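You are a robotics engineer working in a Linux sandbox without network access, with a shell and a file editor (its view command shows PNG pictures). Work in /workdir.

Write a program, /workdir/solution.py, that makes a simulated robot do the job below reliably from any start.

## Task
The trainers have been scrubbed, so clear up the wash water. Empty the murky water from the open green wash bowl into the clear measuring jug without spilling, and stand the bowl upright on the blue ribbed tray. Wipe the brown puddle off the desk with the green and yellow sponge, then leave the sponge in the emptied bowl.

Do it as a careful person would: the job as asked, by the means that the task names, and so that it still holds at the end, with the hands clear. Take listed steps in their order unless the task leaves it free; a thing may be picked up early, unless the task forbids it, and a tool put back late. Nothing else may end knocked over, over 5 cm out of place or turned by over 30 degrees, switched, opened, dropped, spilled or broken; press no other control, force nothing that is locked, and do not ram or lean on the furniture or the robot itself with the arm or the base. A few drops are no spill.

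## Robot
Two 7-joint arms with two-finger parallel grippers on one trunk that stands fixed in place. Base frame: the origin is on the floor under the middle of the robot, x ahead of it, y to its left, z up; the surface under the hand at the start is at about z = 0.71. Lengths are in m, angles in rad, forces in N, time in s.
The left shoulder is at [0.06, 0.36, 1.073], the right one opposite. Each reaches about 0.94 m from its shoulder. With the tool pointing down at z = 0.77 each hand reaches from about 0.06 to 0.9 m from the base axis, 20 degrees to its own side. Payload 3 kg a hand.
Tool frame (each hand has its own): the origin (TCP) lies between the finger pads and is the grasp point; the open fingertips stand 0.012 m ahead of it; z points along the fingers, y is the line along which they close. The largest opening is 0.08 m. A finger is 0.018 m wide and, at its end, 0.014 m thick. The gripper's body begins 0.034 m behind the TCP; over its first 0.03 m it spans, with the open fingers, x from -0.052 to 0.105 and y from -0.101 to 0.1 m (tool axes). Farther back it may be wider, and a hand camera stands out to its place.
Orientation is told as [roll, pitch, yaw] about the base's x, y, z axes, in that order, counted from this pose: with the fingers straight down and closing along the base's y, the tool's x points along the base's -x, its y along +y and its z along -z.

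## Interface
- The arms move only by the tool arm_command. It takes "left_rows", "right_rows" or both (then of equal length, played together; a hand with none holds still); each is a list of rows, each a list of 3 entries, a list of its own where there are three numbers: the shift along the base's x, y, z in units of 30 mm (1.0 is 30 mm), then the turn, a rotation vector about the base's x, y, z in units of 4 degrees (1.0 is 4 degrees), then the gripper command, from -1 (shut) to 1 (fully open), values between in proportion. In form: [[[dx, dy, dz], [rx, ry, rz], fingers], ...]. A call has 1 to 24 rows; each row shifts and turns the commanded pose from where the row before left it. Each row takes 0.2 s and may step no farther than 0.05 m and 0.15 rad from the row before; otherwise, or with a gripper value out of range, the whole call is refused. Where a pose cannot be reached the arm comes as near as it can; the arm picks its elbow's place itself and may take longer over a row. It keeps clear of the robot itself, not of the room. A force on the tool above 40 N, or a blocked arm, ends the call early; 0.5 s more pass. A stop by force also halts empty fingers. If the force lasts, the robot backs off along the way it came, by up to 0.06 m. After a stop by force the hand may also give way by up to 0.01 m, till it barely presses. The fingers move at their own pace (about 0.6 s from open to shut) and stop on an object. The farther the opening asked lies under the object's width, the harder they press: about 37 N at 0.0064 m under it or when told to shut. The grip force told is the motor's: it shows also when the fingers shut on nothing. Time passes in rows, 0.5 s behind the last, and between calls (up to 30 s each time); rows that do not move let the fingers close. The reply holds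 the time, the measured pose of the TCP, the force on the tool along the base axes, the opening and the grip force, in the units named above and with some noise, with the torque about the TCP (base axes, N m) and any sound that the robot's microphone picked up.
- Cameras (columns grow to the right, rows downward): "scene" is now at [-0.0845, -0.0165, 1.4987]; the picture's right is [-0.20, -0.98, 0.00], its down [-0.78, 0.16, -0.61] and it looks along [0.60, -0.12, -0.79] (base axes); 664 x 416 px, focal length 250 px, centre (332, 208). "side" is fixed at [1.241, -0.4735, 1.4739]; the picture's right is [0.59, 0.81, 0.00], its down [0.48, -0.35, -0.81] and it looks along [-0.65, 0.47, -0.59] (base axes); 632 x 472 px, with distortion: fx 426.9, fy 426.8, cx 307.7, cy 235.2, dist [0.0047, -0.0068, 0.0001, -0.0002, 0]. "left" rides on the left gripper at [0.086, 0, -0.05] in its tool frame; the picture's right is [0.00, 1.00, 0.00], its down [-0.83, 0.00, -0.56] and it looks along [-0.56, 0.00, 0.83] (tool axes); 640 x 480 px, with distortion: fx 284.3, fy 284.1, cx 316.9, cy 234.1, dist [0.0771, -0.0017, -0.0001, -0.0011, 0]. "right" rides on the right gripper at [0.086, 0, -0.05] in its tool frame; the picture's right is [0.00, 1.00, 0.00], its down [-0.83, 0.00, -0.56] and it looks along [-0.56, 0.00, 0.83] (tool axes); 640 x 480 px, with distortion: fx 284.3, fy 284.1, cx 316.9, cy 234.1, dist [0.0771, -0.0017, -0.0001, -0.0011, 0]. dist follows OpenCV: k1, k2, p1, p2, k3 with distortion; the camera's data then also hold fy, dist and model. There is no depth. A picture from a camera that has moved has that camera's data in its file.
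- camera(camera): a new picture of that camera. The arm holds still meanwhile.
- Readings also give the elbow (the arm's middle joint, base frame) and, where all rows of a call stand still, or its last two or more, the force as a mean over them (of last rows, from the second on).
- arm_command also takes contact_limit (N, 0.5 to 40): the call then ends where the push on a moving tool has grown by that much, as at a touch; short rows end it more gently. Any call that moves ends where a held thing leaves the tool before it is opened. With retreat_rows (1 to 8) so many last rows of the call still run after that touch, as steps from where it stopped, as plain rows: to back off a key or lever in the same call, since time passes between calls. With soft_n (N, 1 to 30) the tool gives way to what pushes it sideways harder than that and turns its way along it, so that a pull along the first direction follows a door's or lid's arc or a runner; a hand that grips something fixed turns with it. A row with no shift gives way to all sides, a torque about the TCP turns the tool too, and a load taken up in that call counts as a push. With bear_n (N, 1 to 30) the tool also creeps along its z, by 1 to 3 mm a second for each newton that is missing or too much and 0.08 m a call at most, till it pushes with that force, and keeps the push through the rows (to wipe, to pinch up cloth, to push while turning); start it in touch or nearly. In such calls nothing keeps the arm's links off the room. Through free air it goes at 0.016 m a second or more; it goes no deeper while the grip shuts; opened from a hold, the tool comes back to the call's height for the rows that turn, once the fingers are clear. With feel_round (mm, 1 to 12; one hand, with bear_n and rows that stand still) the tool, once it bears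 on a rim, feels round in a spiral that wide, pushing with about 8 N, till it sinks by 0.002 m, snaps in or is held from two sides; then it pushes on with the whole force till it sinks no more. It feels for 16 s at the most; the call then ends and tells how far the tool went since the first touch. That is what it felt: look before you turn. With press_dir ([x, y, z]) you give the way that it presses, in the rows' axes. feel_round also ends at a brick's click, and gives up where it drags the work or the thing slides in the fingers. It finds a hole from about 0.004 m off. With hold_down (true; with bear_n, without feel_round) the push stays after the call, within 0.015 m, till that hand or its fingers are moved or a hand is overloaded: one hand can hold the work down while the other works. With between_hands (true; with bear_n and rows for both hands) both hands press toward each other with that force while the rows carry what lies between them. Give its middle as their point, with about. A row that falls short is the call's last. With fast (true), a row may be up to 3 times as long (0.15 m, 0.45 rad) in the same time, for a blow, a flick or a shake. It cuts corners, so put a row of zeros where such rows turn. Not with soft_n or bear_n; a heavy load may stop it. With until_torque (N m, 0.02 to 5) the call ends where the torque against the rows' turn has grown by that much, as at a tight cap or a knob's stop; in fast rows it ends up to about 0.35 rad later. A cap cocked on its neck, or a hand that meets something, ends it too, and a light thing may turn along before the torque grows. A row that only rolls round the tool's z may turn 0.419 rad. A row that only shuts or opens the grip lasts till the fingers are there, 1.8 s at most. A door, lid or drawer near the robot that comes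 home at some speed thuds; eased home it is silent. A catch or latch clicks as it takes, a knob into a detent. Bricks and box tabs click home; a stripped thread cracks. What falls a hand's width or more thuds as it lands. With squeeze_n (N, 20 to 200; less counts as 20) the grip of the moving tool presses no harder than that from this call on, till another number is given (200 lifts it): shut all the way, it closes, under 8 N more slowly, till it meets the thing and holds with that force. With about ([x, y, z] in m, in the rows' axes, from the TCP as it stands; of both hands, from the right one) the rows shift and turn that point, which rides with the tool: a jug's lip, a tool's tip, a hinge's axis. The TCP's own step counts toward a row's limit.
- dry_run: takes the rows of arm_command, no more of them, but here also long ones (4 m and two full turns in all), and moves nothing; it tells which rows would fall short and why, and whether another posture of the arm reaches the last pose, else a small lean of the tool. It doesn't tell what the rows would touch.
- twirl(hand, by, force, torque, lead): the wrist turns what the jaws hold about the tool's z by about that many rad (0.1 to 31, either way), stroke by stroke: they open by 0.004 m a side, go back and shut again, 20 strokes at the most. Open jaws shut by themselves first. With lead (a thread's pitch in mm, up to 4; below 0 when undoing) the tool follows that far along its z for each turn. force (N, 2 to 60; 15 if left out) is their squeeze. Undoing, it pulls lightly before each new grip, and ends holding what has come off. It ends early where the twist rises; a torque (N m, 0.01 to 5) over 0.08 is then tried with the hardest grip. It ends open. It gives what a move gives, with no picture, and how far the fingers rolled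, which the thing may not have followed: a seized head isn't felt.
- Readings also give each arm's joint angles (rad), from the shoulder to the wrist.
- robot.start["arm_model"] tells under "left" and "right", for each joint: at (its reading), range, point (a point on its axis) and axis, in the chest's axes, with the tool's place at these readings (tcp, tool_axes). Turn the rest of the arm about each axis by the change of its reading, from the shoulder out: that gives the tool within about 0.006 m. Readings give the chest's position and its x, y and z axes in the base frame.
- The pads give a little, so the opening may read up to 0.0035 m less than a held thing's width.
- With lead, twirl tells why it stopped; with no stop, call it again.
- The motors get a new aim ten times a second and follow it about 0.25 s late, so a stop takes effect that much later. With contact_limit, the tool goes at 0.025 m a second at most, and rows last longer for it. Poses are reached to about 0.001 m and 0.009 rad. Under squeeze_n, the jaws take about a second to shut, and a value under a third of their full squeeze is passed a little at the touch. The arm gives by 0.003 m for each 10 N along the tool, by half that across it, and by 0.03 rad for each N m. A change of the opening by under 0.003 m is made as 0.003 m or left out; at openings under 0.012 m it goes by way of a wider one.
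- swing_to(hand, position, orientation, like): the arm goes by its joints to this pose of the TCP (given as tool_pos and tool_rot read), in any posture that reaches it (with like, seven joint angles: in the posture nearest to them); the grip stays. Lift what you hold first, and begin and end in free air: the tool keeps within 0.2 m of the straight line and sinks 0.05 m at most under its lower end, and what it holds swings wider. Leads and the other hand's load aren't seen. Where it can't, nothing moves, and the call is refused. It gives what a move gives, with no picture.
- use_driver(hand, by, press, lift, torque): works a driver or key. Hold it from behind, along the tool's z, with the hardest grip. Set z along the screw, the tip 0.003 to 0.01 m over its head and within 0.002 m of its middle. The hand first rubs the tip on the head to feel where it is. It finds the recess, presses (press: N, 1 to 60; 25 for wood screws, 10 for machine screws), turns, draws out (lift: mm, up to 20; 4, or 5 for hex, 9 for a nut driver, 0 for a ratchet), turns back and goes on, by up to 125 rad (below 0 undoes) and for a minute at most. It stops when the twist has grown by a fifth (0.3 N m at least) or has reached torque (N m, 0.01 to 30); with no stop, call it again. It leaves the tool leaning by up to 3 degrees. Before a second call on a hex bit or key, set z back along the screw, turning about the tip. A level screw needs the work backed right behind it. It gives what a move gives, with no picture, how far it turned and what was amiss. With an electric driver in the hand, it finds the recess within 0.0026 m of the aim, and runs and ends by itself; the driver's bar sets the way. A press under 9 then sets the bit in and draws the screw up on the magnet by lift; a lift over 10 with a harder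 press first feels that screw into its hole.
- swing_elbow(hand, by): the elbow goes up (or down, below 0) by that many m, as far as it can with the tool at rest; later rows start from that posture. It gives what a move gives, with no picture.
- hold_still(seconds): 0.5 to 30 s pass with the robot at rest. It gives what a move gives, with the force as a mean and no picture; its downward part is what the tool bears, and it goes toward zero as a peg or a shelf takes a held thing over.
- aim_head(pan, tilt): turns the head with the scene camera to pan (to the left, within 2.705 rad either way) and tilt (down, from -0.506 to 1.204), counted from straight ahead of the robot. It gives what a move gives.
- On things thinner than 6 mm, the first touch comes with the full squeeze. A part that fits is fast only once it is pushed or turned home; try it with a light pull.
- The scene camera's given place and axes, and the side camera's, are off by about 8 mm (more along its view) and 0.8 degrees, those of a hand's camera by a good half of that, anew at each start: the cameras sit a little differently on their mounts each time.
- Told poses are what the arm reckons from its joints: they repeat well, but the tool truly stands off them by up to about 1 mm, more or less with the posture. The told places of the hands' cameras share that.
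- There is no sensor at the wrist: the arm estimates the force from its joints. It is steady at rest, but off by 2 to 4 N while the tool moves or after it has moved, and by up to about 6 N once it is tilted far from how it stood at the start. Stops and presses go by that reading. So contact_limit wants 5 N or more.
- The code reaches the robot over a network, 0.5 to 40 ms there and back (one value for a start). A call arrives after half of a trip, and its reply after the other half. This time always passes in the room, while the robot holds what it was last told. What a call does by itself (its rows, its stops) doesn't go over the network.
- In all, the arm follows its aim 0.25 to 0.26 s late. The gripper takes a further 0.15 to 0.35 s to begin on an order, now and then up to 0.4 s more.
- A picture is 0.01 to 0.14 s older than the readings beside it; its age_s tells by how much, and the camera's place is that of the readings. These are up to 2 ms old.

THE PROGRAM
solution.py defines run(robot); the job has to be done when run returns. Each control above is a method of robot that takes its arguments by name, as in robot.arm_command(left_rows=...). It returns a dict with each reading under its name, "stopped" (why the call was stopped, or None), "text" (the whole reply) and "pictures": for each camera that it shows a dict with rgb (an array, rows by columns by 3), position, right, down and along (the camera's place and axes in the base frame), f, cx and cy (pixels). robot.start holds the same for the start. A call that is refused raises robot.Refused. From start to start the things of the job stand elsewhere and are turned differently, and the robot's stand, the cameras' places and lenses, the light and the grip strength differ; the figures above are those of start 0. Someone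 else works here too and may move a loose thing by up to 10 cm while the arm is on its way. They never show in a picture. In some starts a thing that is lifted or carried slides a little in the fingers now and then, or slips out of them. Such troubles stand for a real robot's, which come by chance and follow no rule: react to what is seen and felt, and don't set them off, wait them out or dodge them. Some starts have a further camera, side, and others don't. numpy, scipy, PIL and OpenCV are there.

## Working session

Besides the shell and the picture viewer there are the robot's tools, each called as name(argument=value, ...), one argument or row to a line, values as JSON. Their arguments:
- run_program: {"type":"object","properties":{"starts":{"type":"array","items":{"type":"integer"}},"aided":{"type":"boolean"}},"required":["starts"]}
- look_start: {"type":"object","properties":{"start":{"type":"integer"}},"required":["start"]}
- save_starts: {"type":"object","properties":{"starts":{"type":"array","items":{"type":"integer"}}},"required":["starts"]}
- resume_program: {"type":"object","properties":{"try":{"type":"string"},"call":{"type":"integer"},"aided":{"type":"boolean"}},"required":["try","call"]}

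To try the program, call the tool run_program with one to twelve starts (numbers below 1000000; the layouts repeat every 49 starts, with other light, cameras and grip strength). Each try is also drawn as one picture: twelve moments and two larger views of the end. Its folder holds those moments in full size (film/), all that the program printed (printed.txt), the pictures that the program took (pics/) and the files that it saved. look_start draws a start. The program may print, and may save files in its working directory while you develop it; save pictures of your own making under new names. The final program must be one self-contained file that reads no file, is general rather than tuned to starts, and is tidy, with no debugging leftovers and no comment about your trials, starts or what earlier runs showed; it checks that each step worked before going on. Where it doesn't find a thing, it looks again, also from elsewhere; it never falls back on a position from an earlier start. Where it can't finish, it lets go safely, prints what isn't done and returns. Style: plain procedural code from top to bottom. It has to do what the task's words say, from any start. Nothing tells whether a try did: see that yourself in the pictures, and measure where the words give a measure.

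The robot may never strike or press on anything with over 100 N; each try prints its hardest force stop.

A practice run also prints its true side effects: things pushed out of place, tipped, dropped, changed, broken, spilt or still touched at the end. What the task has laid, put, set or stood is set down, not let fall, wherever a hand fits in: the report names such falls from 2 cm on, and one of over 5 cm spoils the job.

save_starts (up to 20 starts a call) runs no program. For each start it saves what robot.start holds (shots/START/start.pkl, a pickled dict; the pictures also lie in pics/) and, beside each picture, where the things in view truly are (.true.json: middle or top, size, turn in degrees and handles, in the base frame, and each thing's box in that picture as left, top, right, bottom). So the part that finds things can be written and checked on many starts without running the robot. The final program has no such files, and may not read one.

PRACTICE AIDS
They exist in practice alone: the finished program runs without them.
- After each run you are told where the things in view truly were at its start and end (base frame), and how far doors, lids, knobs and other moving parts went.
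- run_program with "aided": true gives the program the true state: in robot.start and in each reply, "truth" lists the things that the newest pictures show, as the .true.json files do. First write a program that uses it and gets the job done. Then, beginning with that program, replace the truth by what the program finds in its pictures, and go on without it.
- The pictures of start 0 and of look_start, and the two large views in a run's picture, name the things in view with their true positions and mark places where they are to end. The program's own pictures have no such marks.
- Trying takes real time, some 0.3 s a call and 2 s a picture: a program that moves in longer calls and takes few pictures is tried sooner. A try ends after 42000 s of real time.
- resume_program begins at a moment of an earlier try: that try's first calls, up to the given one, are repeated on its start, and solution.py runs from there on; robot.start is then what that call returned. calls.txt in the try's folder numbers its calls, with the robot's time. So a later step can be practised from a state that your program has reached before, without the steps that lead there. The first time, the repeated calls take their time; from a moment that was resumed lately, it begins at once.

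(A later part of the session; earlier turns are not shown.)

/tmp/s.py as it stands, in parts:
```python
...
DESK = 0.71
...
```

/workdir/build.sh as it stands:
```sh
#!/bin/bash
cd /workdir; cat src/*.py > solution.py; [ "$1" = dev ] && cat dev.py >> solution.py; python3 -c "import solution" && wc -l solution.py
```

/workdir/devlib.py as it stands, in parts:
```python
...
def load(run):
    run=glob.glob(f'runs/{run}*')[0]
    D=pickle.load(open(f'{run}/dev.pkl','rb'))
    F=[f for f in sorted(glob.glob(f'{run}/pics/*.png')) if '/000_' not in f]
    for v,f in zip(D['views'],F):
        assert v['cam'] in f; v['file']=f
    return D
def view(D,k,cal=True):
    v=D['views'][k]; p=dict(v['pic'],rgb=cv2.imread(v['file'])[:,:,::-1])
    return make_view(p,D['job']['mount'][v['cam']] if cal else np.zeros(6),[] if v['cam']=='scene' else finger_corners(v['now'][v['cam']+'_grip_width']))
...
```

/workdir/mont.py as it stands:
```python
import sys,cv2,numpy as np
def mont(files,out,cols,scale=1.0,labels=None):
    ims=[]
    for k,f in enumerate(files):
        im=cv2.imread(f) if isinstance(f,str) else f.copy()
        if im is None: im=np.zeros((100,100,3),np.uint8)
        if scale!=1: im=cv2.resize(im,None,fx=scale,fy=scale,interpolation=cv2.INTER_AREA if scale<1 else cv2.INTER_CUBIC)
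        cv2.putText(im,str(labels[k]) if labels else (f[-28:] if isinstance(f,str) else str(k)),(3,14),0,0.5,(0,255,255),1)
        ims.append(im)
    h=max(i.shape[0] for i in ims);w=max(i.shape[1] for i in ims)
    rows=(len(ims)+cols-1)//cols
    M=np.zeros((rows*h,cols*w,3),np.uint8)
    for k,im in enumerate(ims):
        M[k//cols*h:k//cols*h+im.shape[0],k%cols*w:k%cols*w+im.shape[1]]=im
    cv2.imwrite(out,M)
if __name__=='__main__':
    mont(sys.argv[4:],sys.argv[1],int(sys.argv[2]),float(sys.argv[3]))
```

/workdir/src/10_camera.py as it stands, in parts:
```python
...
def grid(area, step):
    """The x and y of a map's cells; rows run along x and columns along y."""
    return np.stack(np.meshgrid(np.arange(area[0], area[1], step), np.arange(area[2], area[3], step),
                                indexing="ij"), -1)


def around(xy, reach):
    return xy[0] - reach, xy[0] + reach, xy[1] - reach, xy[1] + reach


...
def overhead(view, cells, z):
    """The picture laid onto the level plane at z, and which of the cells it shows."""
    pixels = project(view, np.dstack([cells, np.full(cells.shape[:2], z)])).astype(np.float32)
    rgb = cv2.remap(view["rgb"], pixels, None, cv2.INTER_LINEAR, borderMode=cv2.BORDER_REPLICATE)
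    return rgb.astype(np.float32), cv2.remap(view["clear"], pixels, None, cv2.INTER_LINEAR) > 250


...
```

```bash
cd /workdir; cp solution.py /tmp/dev_038.py; ./build.sh; ls runs/038_start153 runs/038_start153/film; grep -h " brown" runs/038*/log.txt | cut -c1-90 | paste - - | head -14; python3 - <<'E'
import glob,cv2
from mont import mont
ims=[];labs=[]
for r in sorted(glob.glob('runs/038*')):
    F=sorted(glob.glob(r+'/film/*.png'))
    im=cv2.imread(F[-1]); print(im.shape,end=' ')
    h,w=im.shape[:2]
    ims.append(im[int(.22*h):int(.78*h),int(.25*w):int(.85*w)]); labs.append(r[-3:])
mont(ims,'v/a.png',4,1.15,labs)
E
```

```text
1264 solution.py
runs/038_start153:
calls.txt
dev.pkl
film
film.png
log.txt
pics
printed.txt
solution.py

runs/038_start153/film:
00_0s.png
01_21s.png
02_50s.png
03_67s.png
04_86s.png
05_109s.png
06_126s.png
07_156s.png
08_178s.png
09_202s.png
10_227s.png
11_246s.png
 brown [(2362, [0.618, -0.154])]	LOOK 47 right brown_remains 227.2
 brown []	 brown [(2199, [0.668, -0.107])]
LOOK 39 right brown_remains 188.8	 brown []
 brown [(2323, [0.621, -0.153])]	LOOK 40 right brown_remains 191.0
 brown []	 brown [(2345, [0.619, -0.105])]
LOOK 39 right brown_remains 195.8	 brown []
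 brown [(2411, [0.619, -0.104])]	LOOK 40 right brown_remains 187.3
 brown []	 brown [(2290, [0.62, -0.105])]
LOOK 39 right brown_remains 188.5	 brown []
 brown [(2383, [0.619, -0.104])]	LOOK 39 right brown_remains 183.2
 brown []	 brown [(2312, [0.622, -0.054])]
LOOK 39 right brown_remains 185.3	 brown []
 brown [(2357, [0.619, -0.054])]	LOOK 39 right brown_remains 187.7
 brown []	 brown [(2429, [0.618, -0.105])]
(400, 640, 3) (400, 640, 3) (400, 640, 3) (400, 640, 3) (400, 640, 3) (400, 640, 3) (400, 640, 3) (400, 640, 3) (400, 640, 3) (400, 640, 3) (400, 640, 3) (400, 640, 3) 
```

View /workdir/v/a.png

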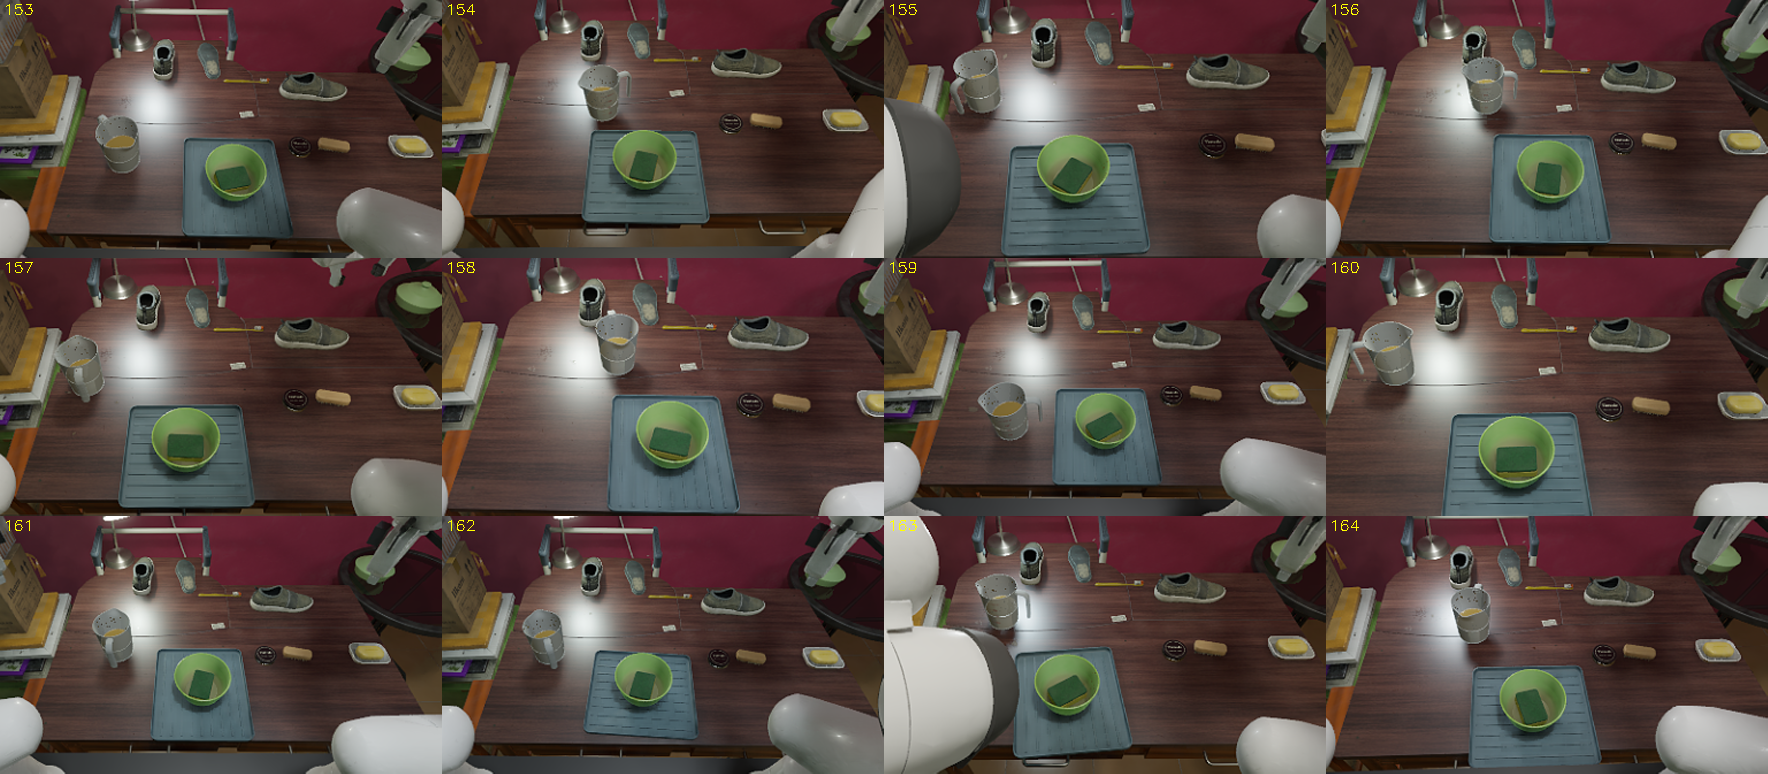

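```bash
cd /workdir && python3 - <<'E'
from devlib import *
ims=[];labs=[]
for r in sorted(glob.glob('runs/038*')):
    D=load(r[5:]); J=D['job']
    k=[k for k,v in enumerate(D['views']) if v['cam']=='scene'][-1]
    v=view(D,k)
    rgb,_=overhead(v,grid(around(J['jug']['at']-J['head offset']['jug'],0.2),0.0013),DESK)
    ims.append(np.clip(rgb[::-1,::-1,::-1]*1.3,0,255).astype(np.uint8)); labs.append(r[-3:])
mont(ims,'v/a.png',6,1,labs)
E
grep -n -A22 "== take_bowl" runs/038_start153/log.txt | sed -n 12,26p | cut -c1-200;  grep -h "slide_in" runs/038*/log.txt | awk '{print $3}' | sort -n | uniq -c | tr '\n' ' '
```

```text
81-LOOK 15 left take_bowl 66.5
82-   rim score 0.73
83- find bowl 1 {'at': [0.7761, 0.2427]}
84-LOOK 16 scene seen_by_head 66.5
85-   rim score 0.62
86- find jug 1 {'at': [0.4463, 0.1924]}
87-  play left 3  t 67.7 [0.7678, 0.3286, 0.8197] [-13.0, -0.0, 6.0] F [-0.5, -0.9, 0.1] T [0.01, -0.15, 0.08] w 0.0481 0.0 q [-0.2, 0.82, 0.25, 1.55, 0.07, 0.77, 0.02]  
88-  play left 23 {'contact_limit': 6} t 72.9 [0.7677, 0.3162, 0.7753] [-13.0, 0.0, 6.0] F [1.0, -0.3, 0.3] T [0.01, 0.02, 0.17] w 0.0481 0.0 q [-0.17, 0.91, 0.24, 1.52, 0.07, 0.71, 0.02]  
89-  play left 5  t 75.4 [0.7678, 0.316, 0.7761] [-14.0, 0.0, 6.0] F [0.8, -1.9, 1.3] T [-0.36, -0.32, 0.16] w 0.003 31.4 q [-0.18, 0.91, 0.24, 1.52, 0.07, 0.72, 0.02]  
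90-LOOK 17 left lift_bowl 75.4
91-  play left 3  t 76.6 [0.7677, 0.3181, 0.8052] [-12.0, 0.0, 6.0] F [0.7, -0.6, -5.3] T [0.28, 0.0, 0.05] w 0.003 30.6 q [-0.16, 0.84, 0.22, 1.54, 0.06, 0.75, 0.06]  
92-LOOK 18 left lift_bowl 76.6
--
116:== take_bowl 92.8
117- extend 15 0.0s 2.24 [-0.06  0.89  0.07  1.52  0.26  0.73 -0.1 ]
      3 -1      70 0      23 1      13 2       4 3       1 4       3 5       4 6       1 35 
```

View /workdir/v/a.png

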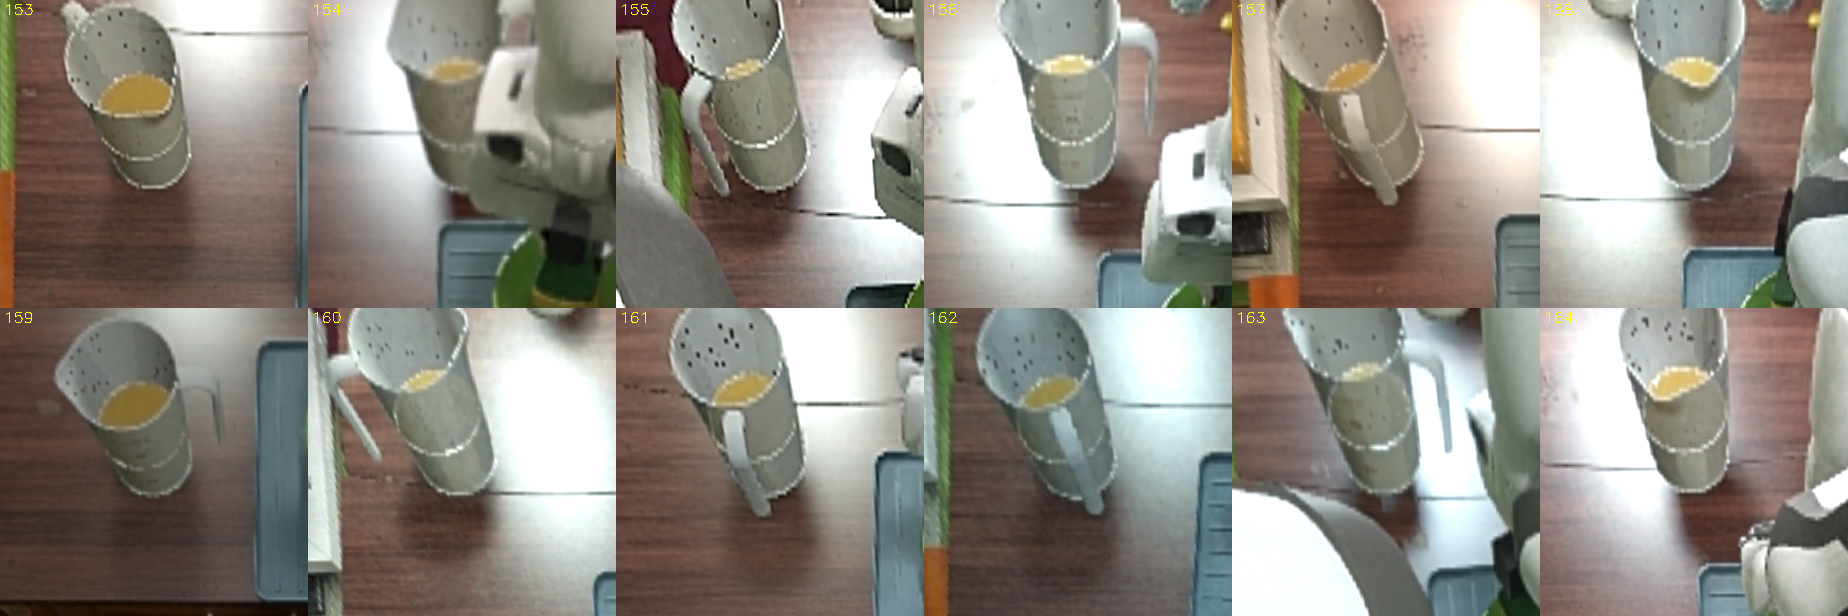

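```bash
cd /workdir && ./build.sh && grep -c "_log\|pickle\|truth\|open(" solution.py; grep -n "#" solution.py | grep -v -- "-----" | cut -c1-140; cp solution.py final_039.py
```

```text
1264 solution.py
0
10:DESK_AREA = (0.22, 1.08, -0.7, 0.55)            # x and y limits of the search for things
14:BOWL_WALL = np.array([[0.0825, 0.0], [0.0805, 0.004], [0.074, 0.035],      # radius, depth under the rim
18:TRAY_TINTS = np.array([-0.19, 0.045])           # its redness and blueness in a neutral camera
74:HAND_CAMERA = np.array([0.086, 0, -0.05])                                       # in the tool's frame
422:    box_points((-0.021, -0.1, -0.1), (0.021, 0.1, -0.034), 0.025),             # body
424:    box_points((0.05, -0.028, -0.085), (0.105, 0.028, -0.034), 0.028),         # camera
501:    limits[3, 0] = 0.55                                                        # the elbow is straight there
526:BRISK, CAREFUL, STEADY = (0.04, 0.13), (0.025, 0.1), (0.016, 0.06)            # a row's longest shift and turn
630:# x, y, z, yaw and pitch of the left hand, all well above what stands on the desk
786:# The bowl's frame lies in the middle of its rim; its x points away from the fingers.
1058:SPONGE_GRIP, SPONGE_SQUEEZED = 0.028, 0.04                 # the TCP's height over the sponge's foot; the opening
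```

run_program(
  starts=[165,1234,500017,40,41,42,43,44,45,46,47,48],
)

```text
start 165: the program ran to its end; ended at 212 s after 129 calls; force stops 0; side effects: none; picture: runs/039_start165/film.png
truly, at the start (base frame, m): wash bowl middle [0.919, 0.264, 0.755], turned -12.0 degrees; measuring jug middle [0.755, 0.036, 0.782], turned -129.0 degrees; drying tray top [0.42, -0.15, 0.717], turned -90.0 degrees; sponge middle [0.705, -0.41, 0.726]
truly, at the end (base frame, m): wash bowl middle [0.42, -0.149, 0.762], turned -113.0 degrees; measuring jug middle [0.755, 0.036, 0.782], turned -129.0 degrees; drying tray top [0.42, -0.15, 0.717], turned -90.0 degrees; sponge middle [0.421, -0.148, 0.741]; tripod column middle [0.45, 0.84, 1.246], slid to 0.0009 (shut 0.0, open 0.38); black tin lid middle [0.558, -0.385, 0.727], turned -90.0 degrees; nail brush middle [0.56, -0.495, 0.727], turned -102.0 degrees
truly, parts that move: left desk drawer slides from 0 (shut) to 260 (open) mm: 0 at the start, 0 to 0 on the way, 0 at the end; lamp head turns from 0 (shut) to 30 (open) degrees: 0.1 at the start, 0.1 to 0.1 on the way, 0.1 at the end; lamp switch turns from 0 (shut) to 60 (open) degrees: 60 at the start, 60 to 60 on the way, 60 at the end; tripod column slides from 0 (shut) to 380 (open) mm: 0.9 at the start, 0.9 to 0.9 on the way, 0.9 at the end; right desk drawer slides from 0 (shut) to 260 (open) mm: 0 at the start, 0 to 0 on the way, 0 at the end; insole ball turns from -50 (shut) to 65 (open) degrees: -0 at the start, -0 to -0 on the way, -0 at the end; insole ball turns from -50 (shut) to 65 (open) degrees: -0 at the start, -0 to -0 on the way, -0 at the end

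start 1234: the program ran to its end; ended at 214 s after 121 calls; force stops 0; side effects: none; picture: runs/039_start1234/film.png
truly, at the start (base frame, m): wash bowl middle [0.845, 0.354, 0.755], turned 7.0 degrees; measuring jug middle [0.677, 0.064, 0.782], turned -92.0 degrees; drying tray top [0.37, -0.1, 0.717], turned -90.0 degrees; sponge middle [0.78, -0.251, 0.726]
truly, at the end (base frame, m): wash bowl middle [0.369, -0.098, 0.762], turned -99.0 degrees; measuring jug middle [0.677, 0.064, 0.782], turned -92.0 degrees; drying tray top [0.37, -0.1, 0.717], turned -90.0 degrees; sponge middle [0.368, -0.1, 0.742]; nail brush middle [0.51, -0.445, 0.727], turned -102.0 degrees; black tin lid middle [0.508, -0.335, 0.727], turned -90.0 degrees; black polish tin middle [0.508, -0.335, 0.719], turned -90.0 degrees
truly, parts that move: lamp head turns from 0 (shut) to 30 (open) degrees: 0.1 at the start, 0.1 to 0.1 on the way, 0.1 at the end; left desk drawer slides from 0 (shut) to 260 (open) mm: 0 at the start, 0 to 0 on the way, 0 at the end; insole ball turns from -50 (shut) to 65 (open) degrees: -0 at the start, -0 to -0 on the way, -0 at the end; right desk drawer slides from 0 (shut) to 260 (open) mm: 0 at the start, 0 to 0 on the way, 0 at the end; insole ball turns from -50 (shut) to 65 (open) degrees: -0 at the start, -0 to -0 on the way, -0 at the end; insole ball turns from -50 (shut) to 65 (open) degrees: -0 at the start, -0 to -0 on the way, -0 at the end; insole toe turns from -50 (shut) to 65 (open) degrees: -0 at the start, -0 to -0 on the way, -0 at the end

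start 500017: the program ran to its end; ended at 208 s after 119 calls; force stops 0; side effects: none; picture: runs/039_start500017/film.png
truly, at the start (base frame, m): wash bowl middle [0.735, 0.33, 0.755], turned 46.0 degrees; measuring jug middle [0.477, 0.253, 0.782], turned -51.0 degrees; drying tray top [0.37, -0.1, 0.717], turned -90.0 degrees; sponge middle [0.764, -0.142, 0.726]; lamp head middle [0.978, 0.214, 1.054], turned to 0.1 degrees (shut 0.0, open 30.0)
truly, at the end (base frame, m): wash bowl middle [0.371, -0.098, 0.762], turned -17.0 degrees; measuring jug middle [0.477, 0.253, 0.782], turned -51.0 degrees; drying tray top [0.37, -0.1, 0.717], turned -90.0 degrees; sponge middle [0.37, -0.097, 0.742]; nail brush middle [0.51, -0.445, 0.727], turned -102.0 degrees; black tin lid middle [0.508, -0.335, 0.727], turned -90.0 degrees; black polish tin middle [0.508, -0.335, 0.719], turned -90.0 degrees
truly, parts that move: lamp head turns from 0 (shut) to 30 (open) degrees: 0.1 at the start, 0.1 to 0.1 on the way, 0.1 at the end; left desk drawer slides from 0 (shut) to 260 (open) mm: 0 at the start, 0 to 0 on the way, 0 at the end; right desk drawer slides from 0 (shut) to 260 (open) mm: 0 at the start, 0 to 0 on the way, 0 at the end; insole ball turns from -50 (shut) to 65 (open) degrees: -0 at the start, -0 to -0 on the way, -0 at the end; insole ball turns from -50 (shut) to 65 (open) degrees: -0 at the start, -0 to -0 on the way, -0 at the end; insole toe turns from -50 (shut) to 65 (open) degrees: -0 at the start, -0 to -0 on the way, -0 at the end; insole toe turns from -50 (shut) to 65 (open) degrees: -0 at the start, -0 to -0 on the way, -0 at the end

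start 40: the program ran to its end; ended at 203 s after 119 calls; force stops 0; side effects: none; picture: runs/039_start40/film.png
truly, at the start (base frame, m): wash bowl middle [0.869, 0.325, 0.755], turned -17.0 degrees; measuring jug middle [0.662, 0.284, 0.782], turned 179.0 degrees; drying tray top [0.405, -0.047, 0.717], turned -163.0 degrees; sponge middle [0.706, -0.287, 0.726]
truly, at the end (base frame, m): wash bowl middle [0.41, -0.051, 0.762], turned -120.0 degrees; measuring jug middle [0.662, 0.284, 0.782], turned 179.0 degrees; drying tray top [0.405, -0.047, 0.717], turned -163.0 degrees; sponge middle [0.413, -0.051, 0.742]; nail brush middle [0.56, -0.445, 0.727], turned -102.0 degrees
truly, parts that move: left desk drawer slides from 0 (shut) to 260 (open) mm: 0 at the start, 0 to 0 on the way, 0 at the end; lamp head turns from 0 (shut) to 30 (open) degrees: 0.1 at the start, 0.1 to 0.1 on the way, 0.1 at the end; lamp switch turns from 0 (shut) to 60 (open) degrees: 60 at the start, 60 to 60 on the way, 60 at the end; right desk drawer slides from 0 (shut) to 260 (open) mm: 0 at the start, 0 to 0 on the way, 0 at the end; insole ball turns from -50 (shut) to 65 (open) degrees: -0 at the start, -0 to -0 on the way, -0 at the end; insole ball turns from -50 (shut) to 65 (open) degrees: -0 at the start, -0 to -0 on the way, -0 at the end

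start 41: the program ran to its end; ended at 243 s after 143 calls; force stops 0; side effects: none; picture: runs/039_start41/film.png
truly, at the start (base frame, m): wash bowl middle [0.765, 0.393, 0.755], turned -2.0 degrees; measuring jug middle [0.653, 0.175, 0.782], turned 54.0 degrees; drying tray top [0.37, -0.05, 0.717], turned -90.0 degrees; sponge middle [0.619, -0.342, 0.726]; lamp head middle [0.978, 0.264, 1.054], turned to 0.1 degrees (shut 0.0, open 30.0); lamp switch middle [1.028, 0.285, 1.127], turned to 60.0 degrees (shut 0.0, open 60.0)
truly, at the end (base frame, m): wash bowl middle [0.369, -0.053, 0.762], turned -115.0 degrees; measuring jug middle [0.653, 0.175, 0.782], turned 54.0 degrees; drying tray top [0.37, -0.05, 0.717], turned -90.0 degrees; sponge middle [0.368, -0.052, 0.742]; nail brush middle [0.51, -0.395, 0.727], turned -102.0 degrees
truly, parts that move: lamp head turns from 0 (shut) to 30 (open) degrees: 0.1 at the start, 0.1 to 0.1 on the way, 0.1 at the end; lamp switch turns from 0 (shut) to 60 (open) degrees: 60 at the start, 60 to 60 on the way, 60 at the end; left desk drawer slides from 0 (shut) to 260 (open) mm: 0 at the start, 0 to 0 on the way, 0 at the end; right desk drawer slides from 0 (shut) to 260 (open) mm: 0 at the start, 0 to 0 on the way, 0 at the end; insole ball turns from -50 (shut) to 65 (open) degrees: -0 at the start, -0 to -0 on the way, -0 at the end; insole ball turns from -50 (shut) to 65 (open) degrees: -0 at the start, -0 to -0 on the way, -0 at the end; insole ball turns from -50 (shut) to 65 (open) degrees: -0 at the start, -0 to -0 on the way, -0 at the end
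The bowl slipped out of the fingers; water may have been spilt

start 42: the program ran to its end; ended at 208 s after 119 calls; force stops 0; side effects: none; picture: runs/039_start42/film.png
truly, at the start (base frame, m): wash bowl middle [0.849, 0.317, 0.755], turned 4.0 degrees; measuring jug middle [0.592, 0.276, 0.782], turned -55.0 degrees; drying tray top [0.37, -0.1, 0.717], turned -90.0 degrees; sponge middle [0.633, -0.344, 0.726]
truly, at the end (base frame, m): wash bowl middle [0.369, -0.1, 0.762], turned -105.0 degrees; measuring jug middle [0.592, 0.276, 0.782], turned -55.0 degrees; drying tray top [0.37, -0.1, 0.717], turned -90.0 degrees; sponge middle [0.368, -0.1, 0.742]; nail brush middle [0.51, -0.445, 0.727], turned -102.0 degrees; black tin lid middle [0.508, -0.335, 0.727], turned -90.0 degrees; black polish tin middle [0.508, -0.335, 0.719], turned -90.0 degrees
truly, parts that move: lamp head turns from 0 (shut) to 30 (open) degrees: 0.1 at the start, 0.1 to 0.1 on the way, 0.1 at the end; left desk drawer slides from 0 (shut) to 260 (open) mm: 0 at the start, 0 to 0 on the way, 0 at the end; lamp switch turns from 0 (shut) to 60 (open) degrees: 60 at the start, 60 to 60 on the way, 60 at the end; right desk drawer slides from 0 (shut) to 260 (open) mm: 0 at the start, 0 to 0 on the way, 0 at the end; insole ball turns from -50 (shut) to 65 (open) degrees: -0 at the start, -0 to -0 on the way, -0 at the end; insole ball turns from -50 (shut) to 65 (open) degrees: -0 at the start, -0 to -0 on the way, -0 at the end

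start 43: the program ran to its end; ended at 207 s after 120 calls; force stops 0; side effects: none; picture: runs/039_start43/film.png
truly, at the start (base frame, m): wash bowl middle [0.789, 0.332, 0.755], turned -142.0 degrees; measuring jug middle [0.366, 0.211, 0.782], turned -99.0 degrees; drying tray top [0.37, -0.1, 0.717], turned -90.0 degrees; sponge middle [0.763, -0.175, 0.726]; sticker middle [0.662, -0.18, 0.71], turned -80.0 degrees
truly, at the end (base frame, m): wash bowl middle [0.37, -0.097, 0.762], turned 99.0 degrees; measuring jug middle [0.366, 0.211, 0.782], turned -98.0 degrees; drying tray top [0.37, -0.1, 0.717], turned -90.0 degrees; sponge middle [0.37, -0.098, 0.742]; nail brush middle [0.51, -0.445, 0.727], turned -102.0 degrees; black tin lid middle [0.508, -0.335, 0.727], turned -90.0 degrees; black polish tin middle [0.508, -0.335, 0.719], turned -90.0 degrees
truly, parts that move: lamp head turns from 0 (shut) to 30 (open) degrees: 0.1 at the start, 0.1 to 0.1 on the way, 0.1 at the end; left desk drawer slides from 0 (shut) to 260 (open) mm: 0 at the start, 0 to 0 on the way, 0 at the end; lamp switch turns from 0 (shut) to 60 (open) degrees: 60 at the start, 60 to 60 on the way, 60 at the end; right desk drawer slides from 0 (shut) to 260 (open) mm: 0 at the start, 0 to 0 on the way, 0 at the end; insole ball turns from -50 (shut) to 65 (open) degrees: -0 at the start, -0 to -0 on the way, -0 at the end; insole ball turns from -50 (shut) to 65 (open) degrees: -0 at the start, -0 to -0 on the way, -0 at the end; insole toe turns from -50 (shut) to 65 (open) degrees: -0 at the start, -0 to -0 on the way, -0 at the end; insole toe turns from -50 (shut) to 65 (open) degrees: -0 at the start, -0 to -0 on the way, -0 at the end

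start 44: the program ran to its end; ended at 206 s after 119 calls; force stops 0; side effects: none; picture: runs/039_start44/film.png
truly, at the start (base frame, m): wash bowl middle [0.78, 0.317, 0.755], turned 83.0 degrees; measuring jug middle [0.569, 0.298, 0.782], turned 144.0 degrees; drying tray top [0.37, -0.1, 0.717], turned -90.0 degrees; sponge middle [0.638, -0.301, 0.726]
truly, at the end (base frame, m): wash bowl middle [0.369, -0.101, 0.762], turned -9.0 degrees; measuring jug middle [0.569, 0.298, 0.782], turned 144.0 degrees; drying tray top [0.37, -0.1, 0.717], turned -90.0 degrees; sponge middle [0.37, -0.1, 0.742]; nail brush middle [0.51, -0.445, 0.727], turned -102.0 degrees; black tin lid middle [0.508, -0.335, 0.727], turned -90.0 degrees; black polish tin middle [0.508, -0.335, 0.719], turned -90.0 degrees
truly, parts that move: lamp head turns from 0 (shut) to 30 (open) degrees: 0.1 at the start, 0.1 to 0.1 on the way, 0.1 at the end; left desk drawer slides from 0 (shut) to 260 (open) mm: 0 at the start, 0 to 0 on the way, 0 at the end; right desk drawer slides from 0 (shut) to 260 (open) mm: 0 at the start, 0 to 0 on the way, 0 at the end; insole ball turns from -50 (shut) to 65 (open) degrees: -0 at the start, -0 to -0 on the way, -0 at the end; insole ball turns from -50 (shut) to 65 (open) degrees: -0 at the start, -0 to -0 on the way, -0 at the end

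start 45: the program ran to its end; ended at 215 s after 126 calls; force stops 0; side effects: none; picture: runs/039_start45/film.png
truly, at the start (base frame, m): wash bowl middle [0.839, 0.289, 0.755], turned -62.0 degrees; measuring jug middle [0.78, -0.009, 0.782], turned 87.0 degrees; drying tray top [0.42, -0.15, 0.717], turned -90.0 degrees; sponge middle [0.659, -0.484, 0.726]; lamp head middle [1.028, 0.164, 1.054], turned to 0.1 degrees (shut 0.0, open 30.0)
truly, at the end (base frame, m): wash bowl middle [0.421, -0.151, 0.762], turned -69.0 degrees; measuring jug middle [0.78, -0.009, 0.782], turned 87.0 degrees; drying tray top [0.42, -0.15, 0.717], turned -90.0 degrees; sponge middle [0.417, -0.145, 0.743]; tripod column middle [0.45, 0.84, 1.246], slid to 0.0009 (shut 0.0, open 0.38); black tin lid middle [0.558, -0.385, 0.727], turned -90.0 degrees; nail brush middle [0.56, -0.495, 0.727], turned -102.0 degrees
truly, parts that move: lamp head turns from 0 (shut) to 30 (open) degrees: 0.1 at the start, 0.1 to 0.1 on the way, 0.1 at the end; left desk drawer slides from 0 (shut) to 260 (open) mm: 0 at the start, 0 to 0 on the way, 0 at the end; tripod column slides from 0 (shut) to 380 (open) mm: 0.9 at the start, 0.9 to 0.9 on the way, 0.9 at the end; insole ball turns from -50 (shut) to 65 (open) degrees: -0 at the start, -0 to -0 on the way, -0 at the end; insole ball turns from -50 (shut) to 65 (open) degrees: -0 at the start, -0 to -0 on the way, -0 at the end; insole ball turns from -50 (shut) to 65 (open) degrees: -0 at the start, -0 to -0 on the way, -0 at the end; right desk drawer slides from 0 (shut) to 260 (open) mm: 0 at the start, 0 to 0 on the way, 0 at the end

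start 46: the program ran to its end; ended at 205 s after 119 calls; force stops 0; side effects: none; picture: runs/039_start46/film.png
truly, at the start (base frame, m): wash bowl middle [0.712, 0.32, 0.755], turned -144.0 degrees; measuring jug middle [0.382, 0.231, 0.782], turned 28.0 degrees; drying tray top [0.37, -0.1, 0.717], turned -90.0 degrees; sponge middle [0.64, -0.418, 0.726]
truly, at the end (base frame, m): wash bowl middle [0.369, -0.101, 0.762], turned 135.0 degrees; measuring jug middle [0.382, 0.231, 0.782], turned 28.0 degrees; drying tray top [0.37, -0.1, 0.717], turned -90.0 degrees; sponge middle [0.367, -0.102, 0.741]; nail brush middle [0.51, -0.445, 0.727], turned -102.0 degrees; black tin lid middle [0.508, -0.335, 0.727], turned -90.0 degrees; black polish tin middle [0.508, -0.335, 0.719], turned -90.0 degrees
truly, parts that move: lamp head turns from 0 (shut) to 30 (open) degrees: 0.1 at the start, 0.1 to 0.1 on the way, 0.1 at the end; left desk drawer slides from 0 (shut) to 260 (open) mm: 0 at the start, 0 to 0 on the way, 0 at the end; right desk drawer slides from 0 (shut) to 260 (open) mm: 0 at the start, 0 to 0 on the way, 0 at the end; insole ball turns from -50 (shut) to 65 (open) degrees: -0 at the start, -0 to -0 on the way, -0 at the end; insole ball turns from -50 (shut) to 65 (open) degrees: -0 at the start, -0 to -0 on the way, -0 at the end

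start 47: the program ran to its end; ended at 213 s after 126 calls; force stops 0; side effects: none; picture: runs/039_start47/film.png
truly, at the start (base frame, m): wash bowl middle [0.929, 0.242, 0.755], turned -90.0 degrees; measuring jug middle [0.726, 0.197, 0.782], turned -131.0 degrees; drying tray top [0.435, -0.017, 0.717], turned 171.0 degrees; sponge middle [0.722, -0.559, 0.726]; lamp head middle [1.028, 0.164, 1.054], turned to 0.1 degrees (shut 0.0, open 30.0)
truly, at the end (base frame, m): wash bowl middle [0.434, -0.014, 0.762], turned -145.0 degrees; measuring jug middle [0.726, 0.197, 0.782], turned -131.0 degrees; drying tray top [0.435, -0.017, 0.717], turned 171.0 degrees; sponge middle [0.434, -0.015, 0.742]; black tin lid middle [0.558, -0.385, 0.727], turned -90.0 degrees; nail brush middle [0.56, -0.495, 0.727], turned -102.0 degrees
truly, parts that move: lamp head turns from 0 (shut) to 30 (open) degrees: 0.1 at the start, 0.1 to 0.1 on the way, 0.1 at the end; left desk drawer slides from 0 (shut) to 260 (open) mm: 0 at the start, 0 to 0 on the way, 0 at the end; lamp switch turns from 0 (shut) to 60 (open) degrees: 60 at the start, 60 to 60 on the way, 60 at the end; tripod column slides from 0 (shut) to 380 (open) mm: 0.9 at the start, 0.9 to 0.9 on the way, 0.9 at the end; insole ball turns from -50 (shut) to 65 (open) degrees: -0 at the start, -0 to -0 on the way, -0 at the end; insole ball turns from -50 (shut) to 65 (open) degrees: -0 at the start, -0 to -0 on the way, -0 at the end; insole ball turns from -50 (shut) to 65 (open) degrees: -0 at the start, -0 to -0 on the way, -0 at the end; right desk drawer slides from 0 (shut) to 260 (open) mm: 0 at the start, 0 to 0 on the way, 0 at the end

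start 48: the program ran to its end; ended at 217 s after 121 calls; force stops 0; side effects: none; picture: runs/039_start48/film.png
truly, at the start (base frame, m): wash bowl middle [0.929, 0.342, 0.755], turned -90.0 degrees; measuring jug middle [0.688, 0.366, 0.782], turned 126.0 degrees; drying tray top [0.382, -0.046, 0.717], turned -177.0 degrees; sponge middle [0.685, -0.354, 0.726]; sticker middle [0.712, -0.13, 0.71], turned -81.0 degrees; black tin lid middle [0.558, -0.285, 0.727], turned -90.0 degrees
truly, at the end (base frame, m): wash bowl middle [0.381, -0.046, 0.762], turned -154.0 degrees; measuring jug middle [0.688, 0.366, 0.782], turned 126.0 degrees; drying tray top [0.382, -0.046, 0.717], turned -177.0 degrees; sponge middle [0.38, -0.045, 0.741]; nail brush middle [0.56, -0.395, 0.727], turned -102.0 degrees
truly, parts that move: left desk drawer slides from 0 (shut) to 260 (open) mm: 0 at the start, 0 to 0 on the way, 0 at the end; lamp head turns from 0 (shut) to 30 (open) degrees: 0.1 at the start, 0.1 to 0.1 on the way, 0.1 at the end; lamp switch turns from 0 (shut) to 60 (open) degrees: 60 at the start, 60 to 60 on the way, 60 at the end; insole ball turns from -50 (shut) to 65 (open) degrees: -0 at the start, -0 to -0 on the way, -0 at the end; insole ball turns from -50 (shut) to 65 (open) degrees: -0 at the start, -0 to -0 on the way, -0 at the end; insole ball turns from -50 (shut) to 65 (open) degrees: -0 at the start, -0 to -0 on the way, -0 at the end; right desk drawer slides from 0 (shut) to 260 (open) mm: 0 at the start, 0 to 0 on the way, 0 at the end
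```

```bash
cd /workdir; cmp solution.py final_039.py && cmp solution.py runs/039_start41/solution.py && echo same; python3 - <<'E'
import glob,cv2
from mont import mont
ims=[];labs=[]
for r in sorted(glob.glob('runs/039*')):
    F=sorted(glob.glob(r+'/film/*.png'))
    im=cv2.imread(F[-1]); h,w=im.shape[:2]
    ims.append(im[int(.22*h):int(.78*h),int(.25*w):int(.85*w)]); labs.append(r.split('start')[1])
mont(ims,'v/a.png',4,1.15,labs)
F=[f for f in sorted(glob.glob('runs/039_start41/pics/*left.png'))][8:16]
mont(F,'v/b.png',4,0.6)
E
sed -n 38,56p runs/039_start41/calls.txt | tr '\n' ';'
```

```text
same
38 67.2 s camera;39 67.2 s camera;40 68.4 s arm_command;41 73.5 s arm_command;42 75.7 s arm_command;43 75.7 s camera;44 77.3 s arm_command;45 77.3 s camera;46 78.8 s arm_command;47 78.9 s camera;48 80.3 s arm_command;49 82.4 s arm_command;50 84.3 s arm_command;51 87.5 s arm_command;52 87.5 s camera;53 88.7 s arm_command;54 88.8 s camera;55 90.7 s arm_command;56 90.8 s camera;
```

View /workdir/v/a.png

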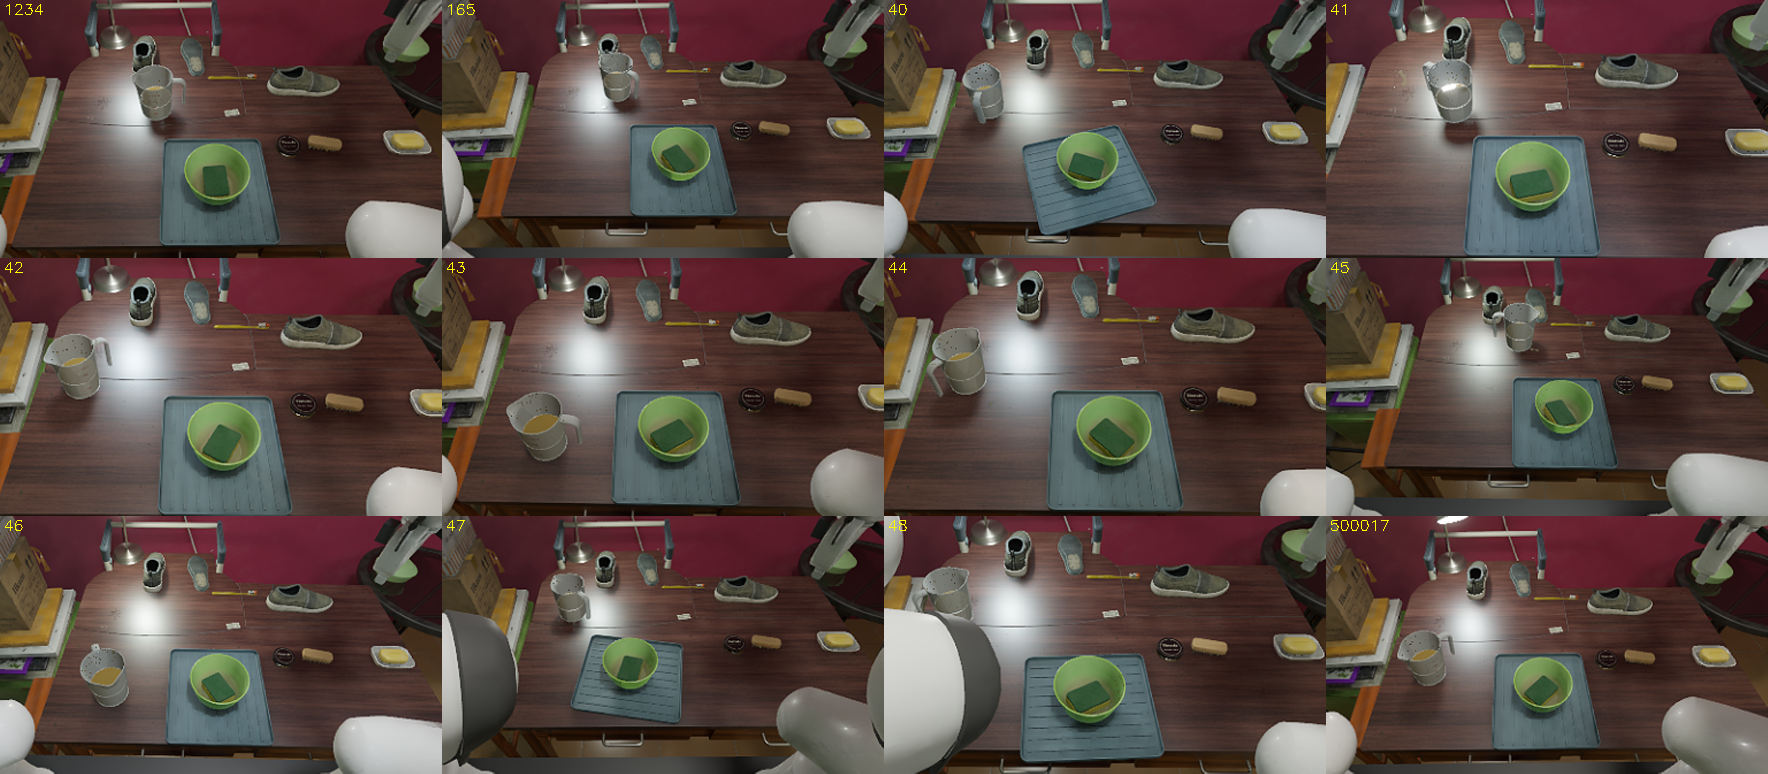

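View /workdir/v/b.png

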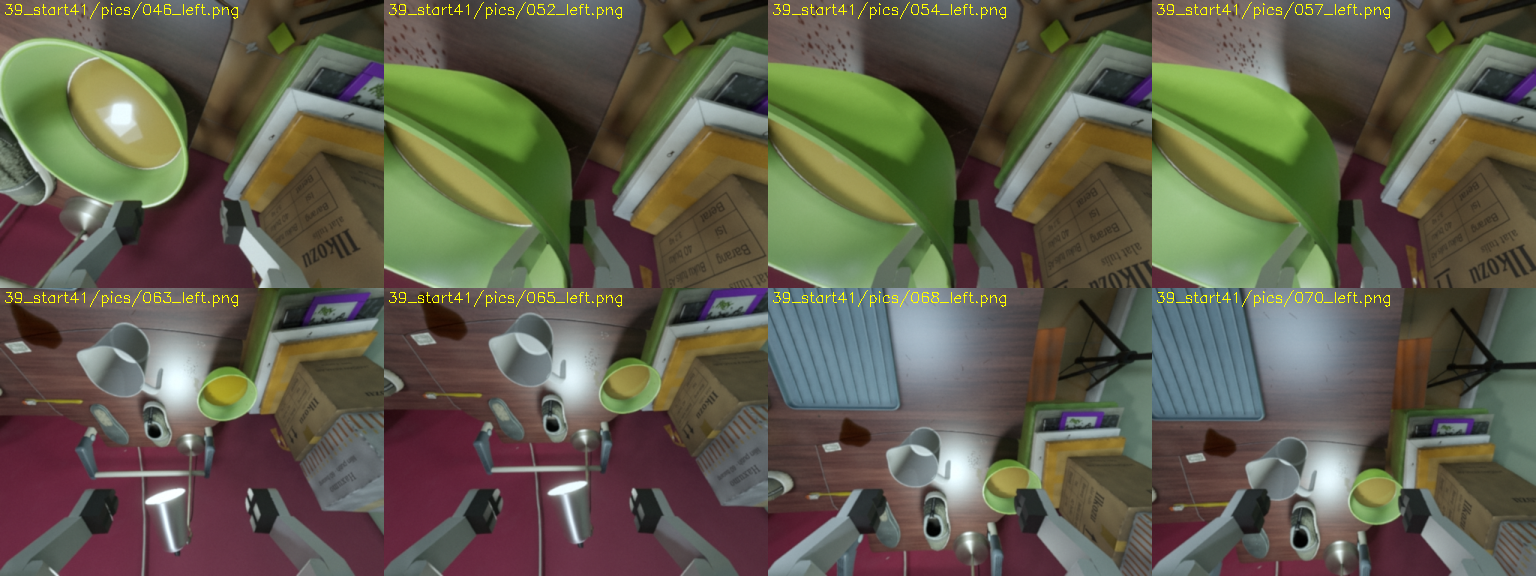

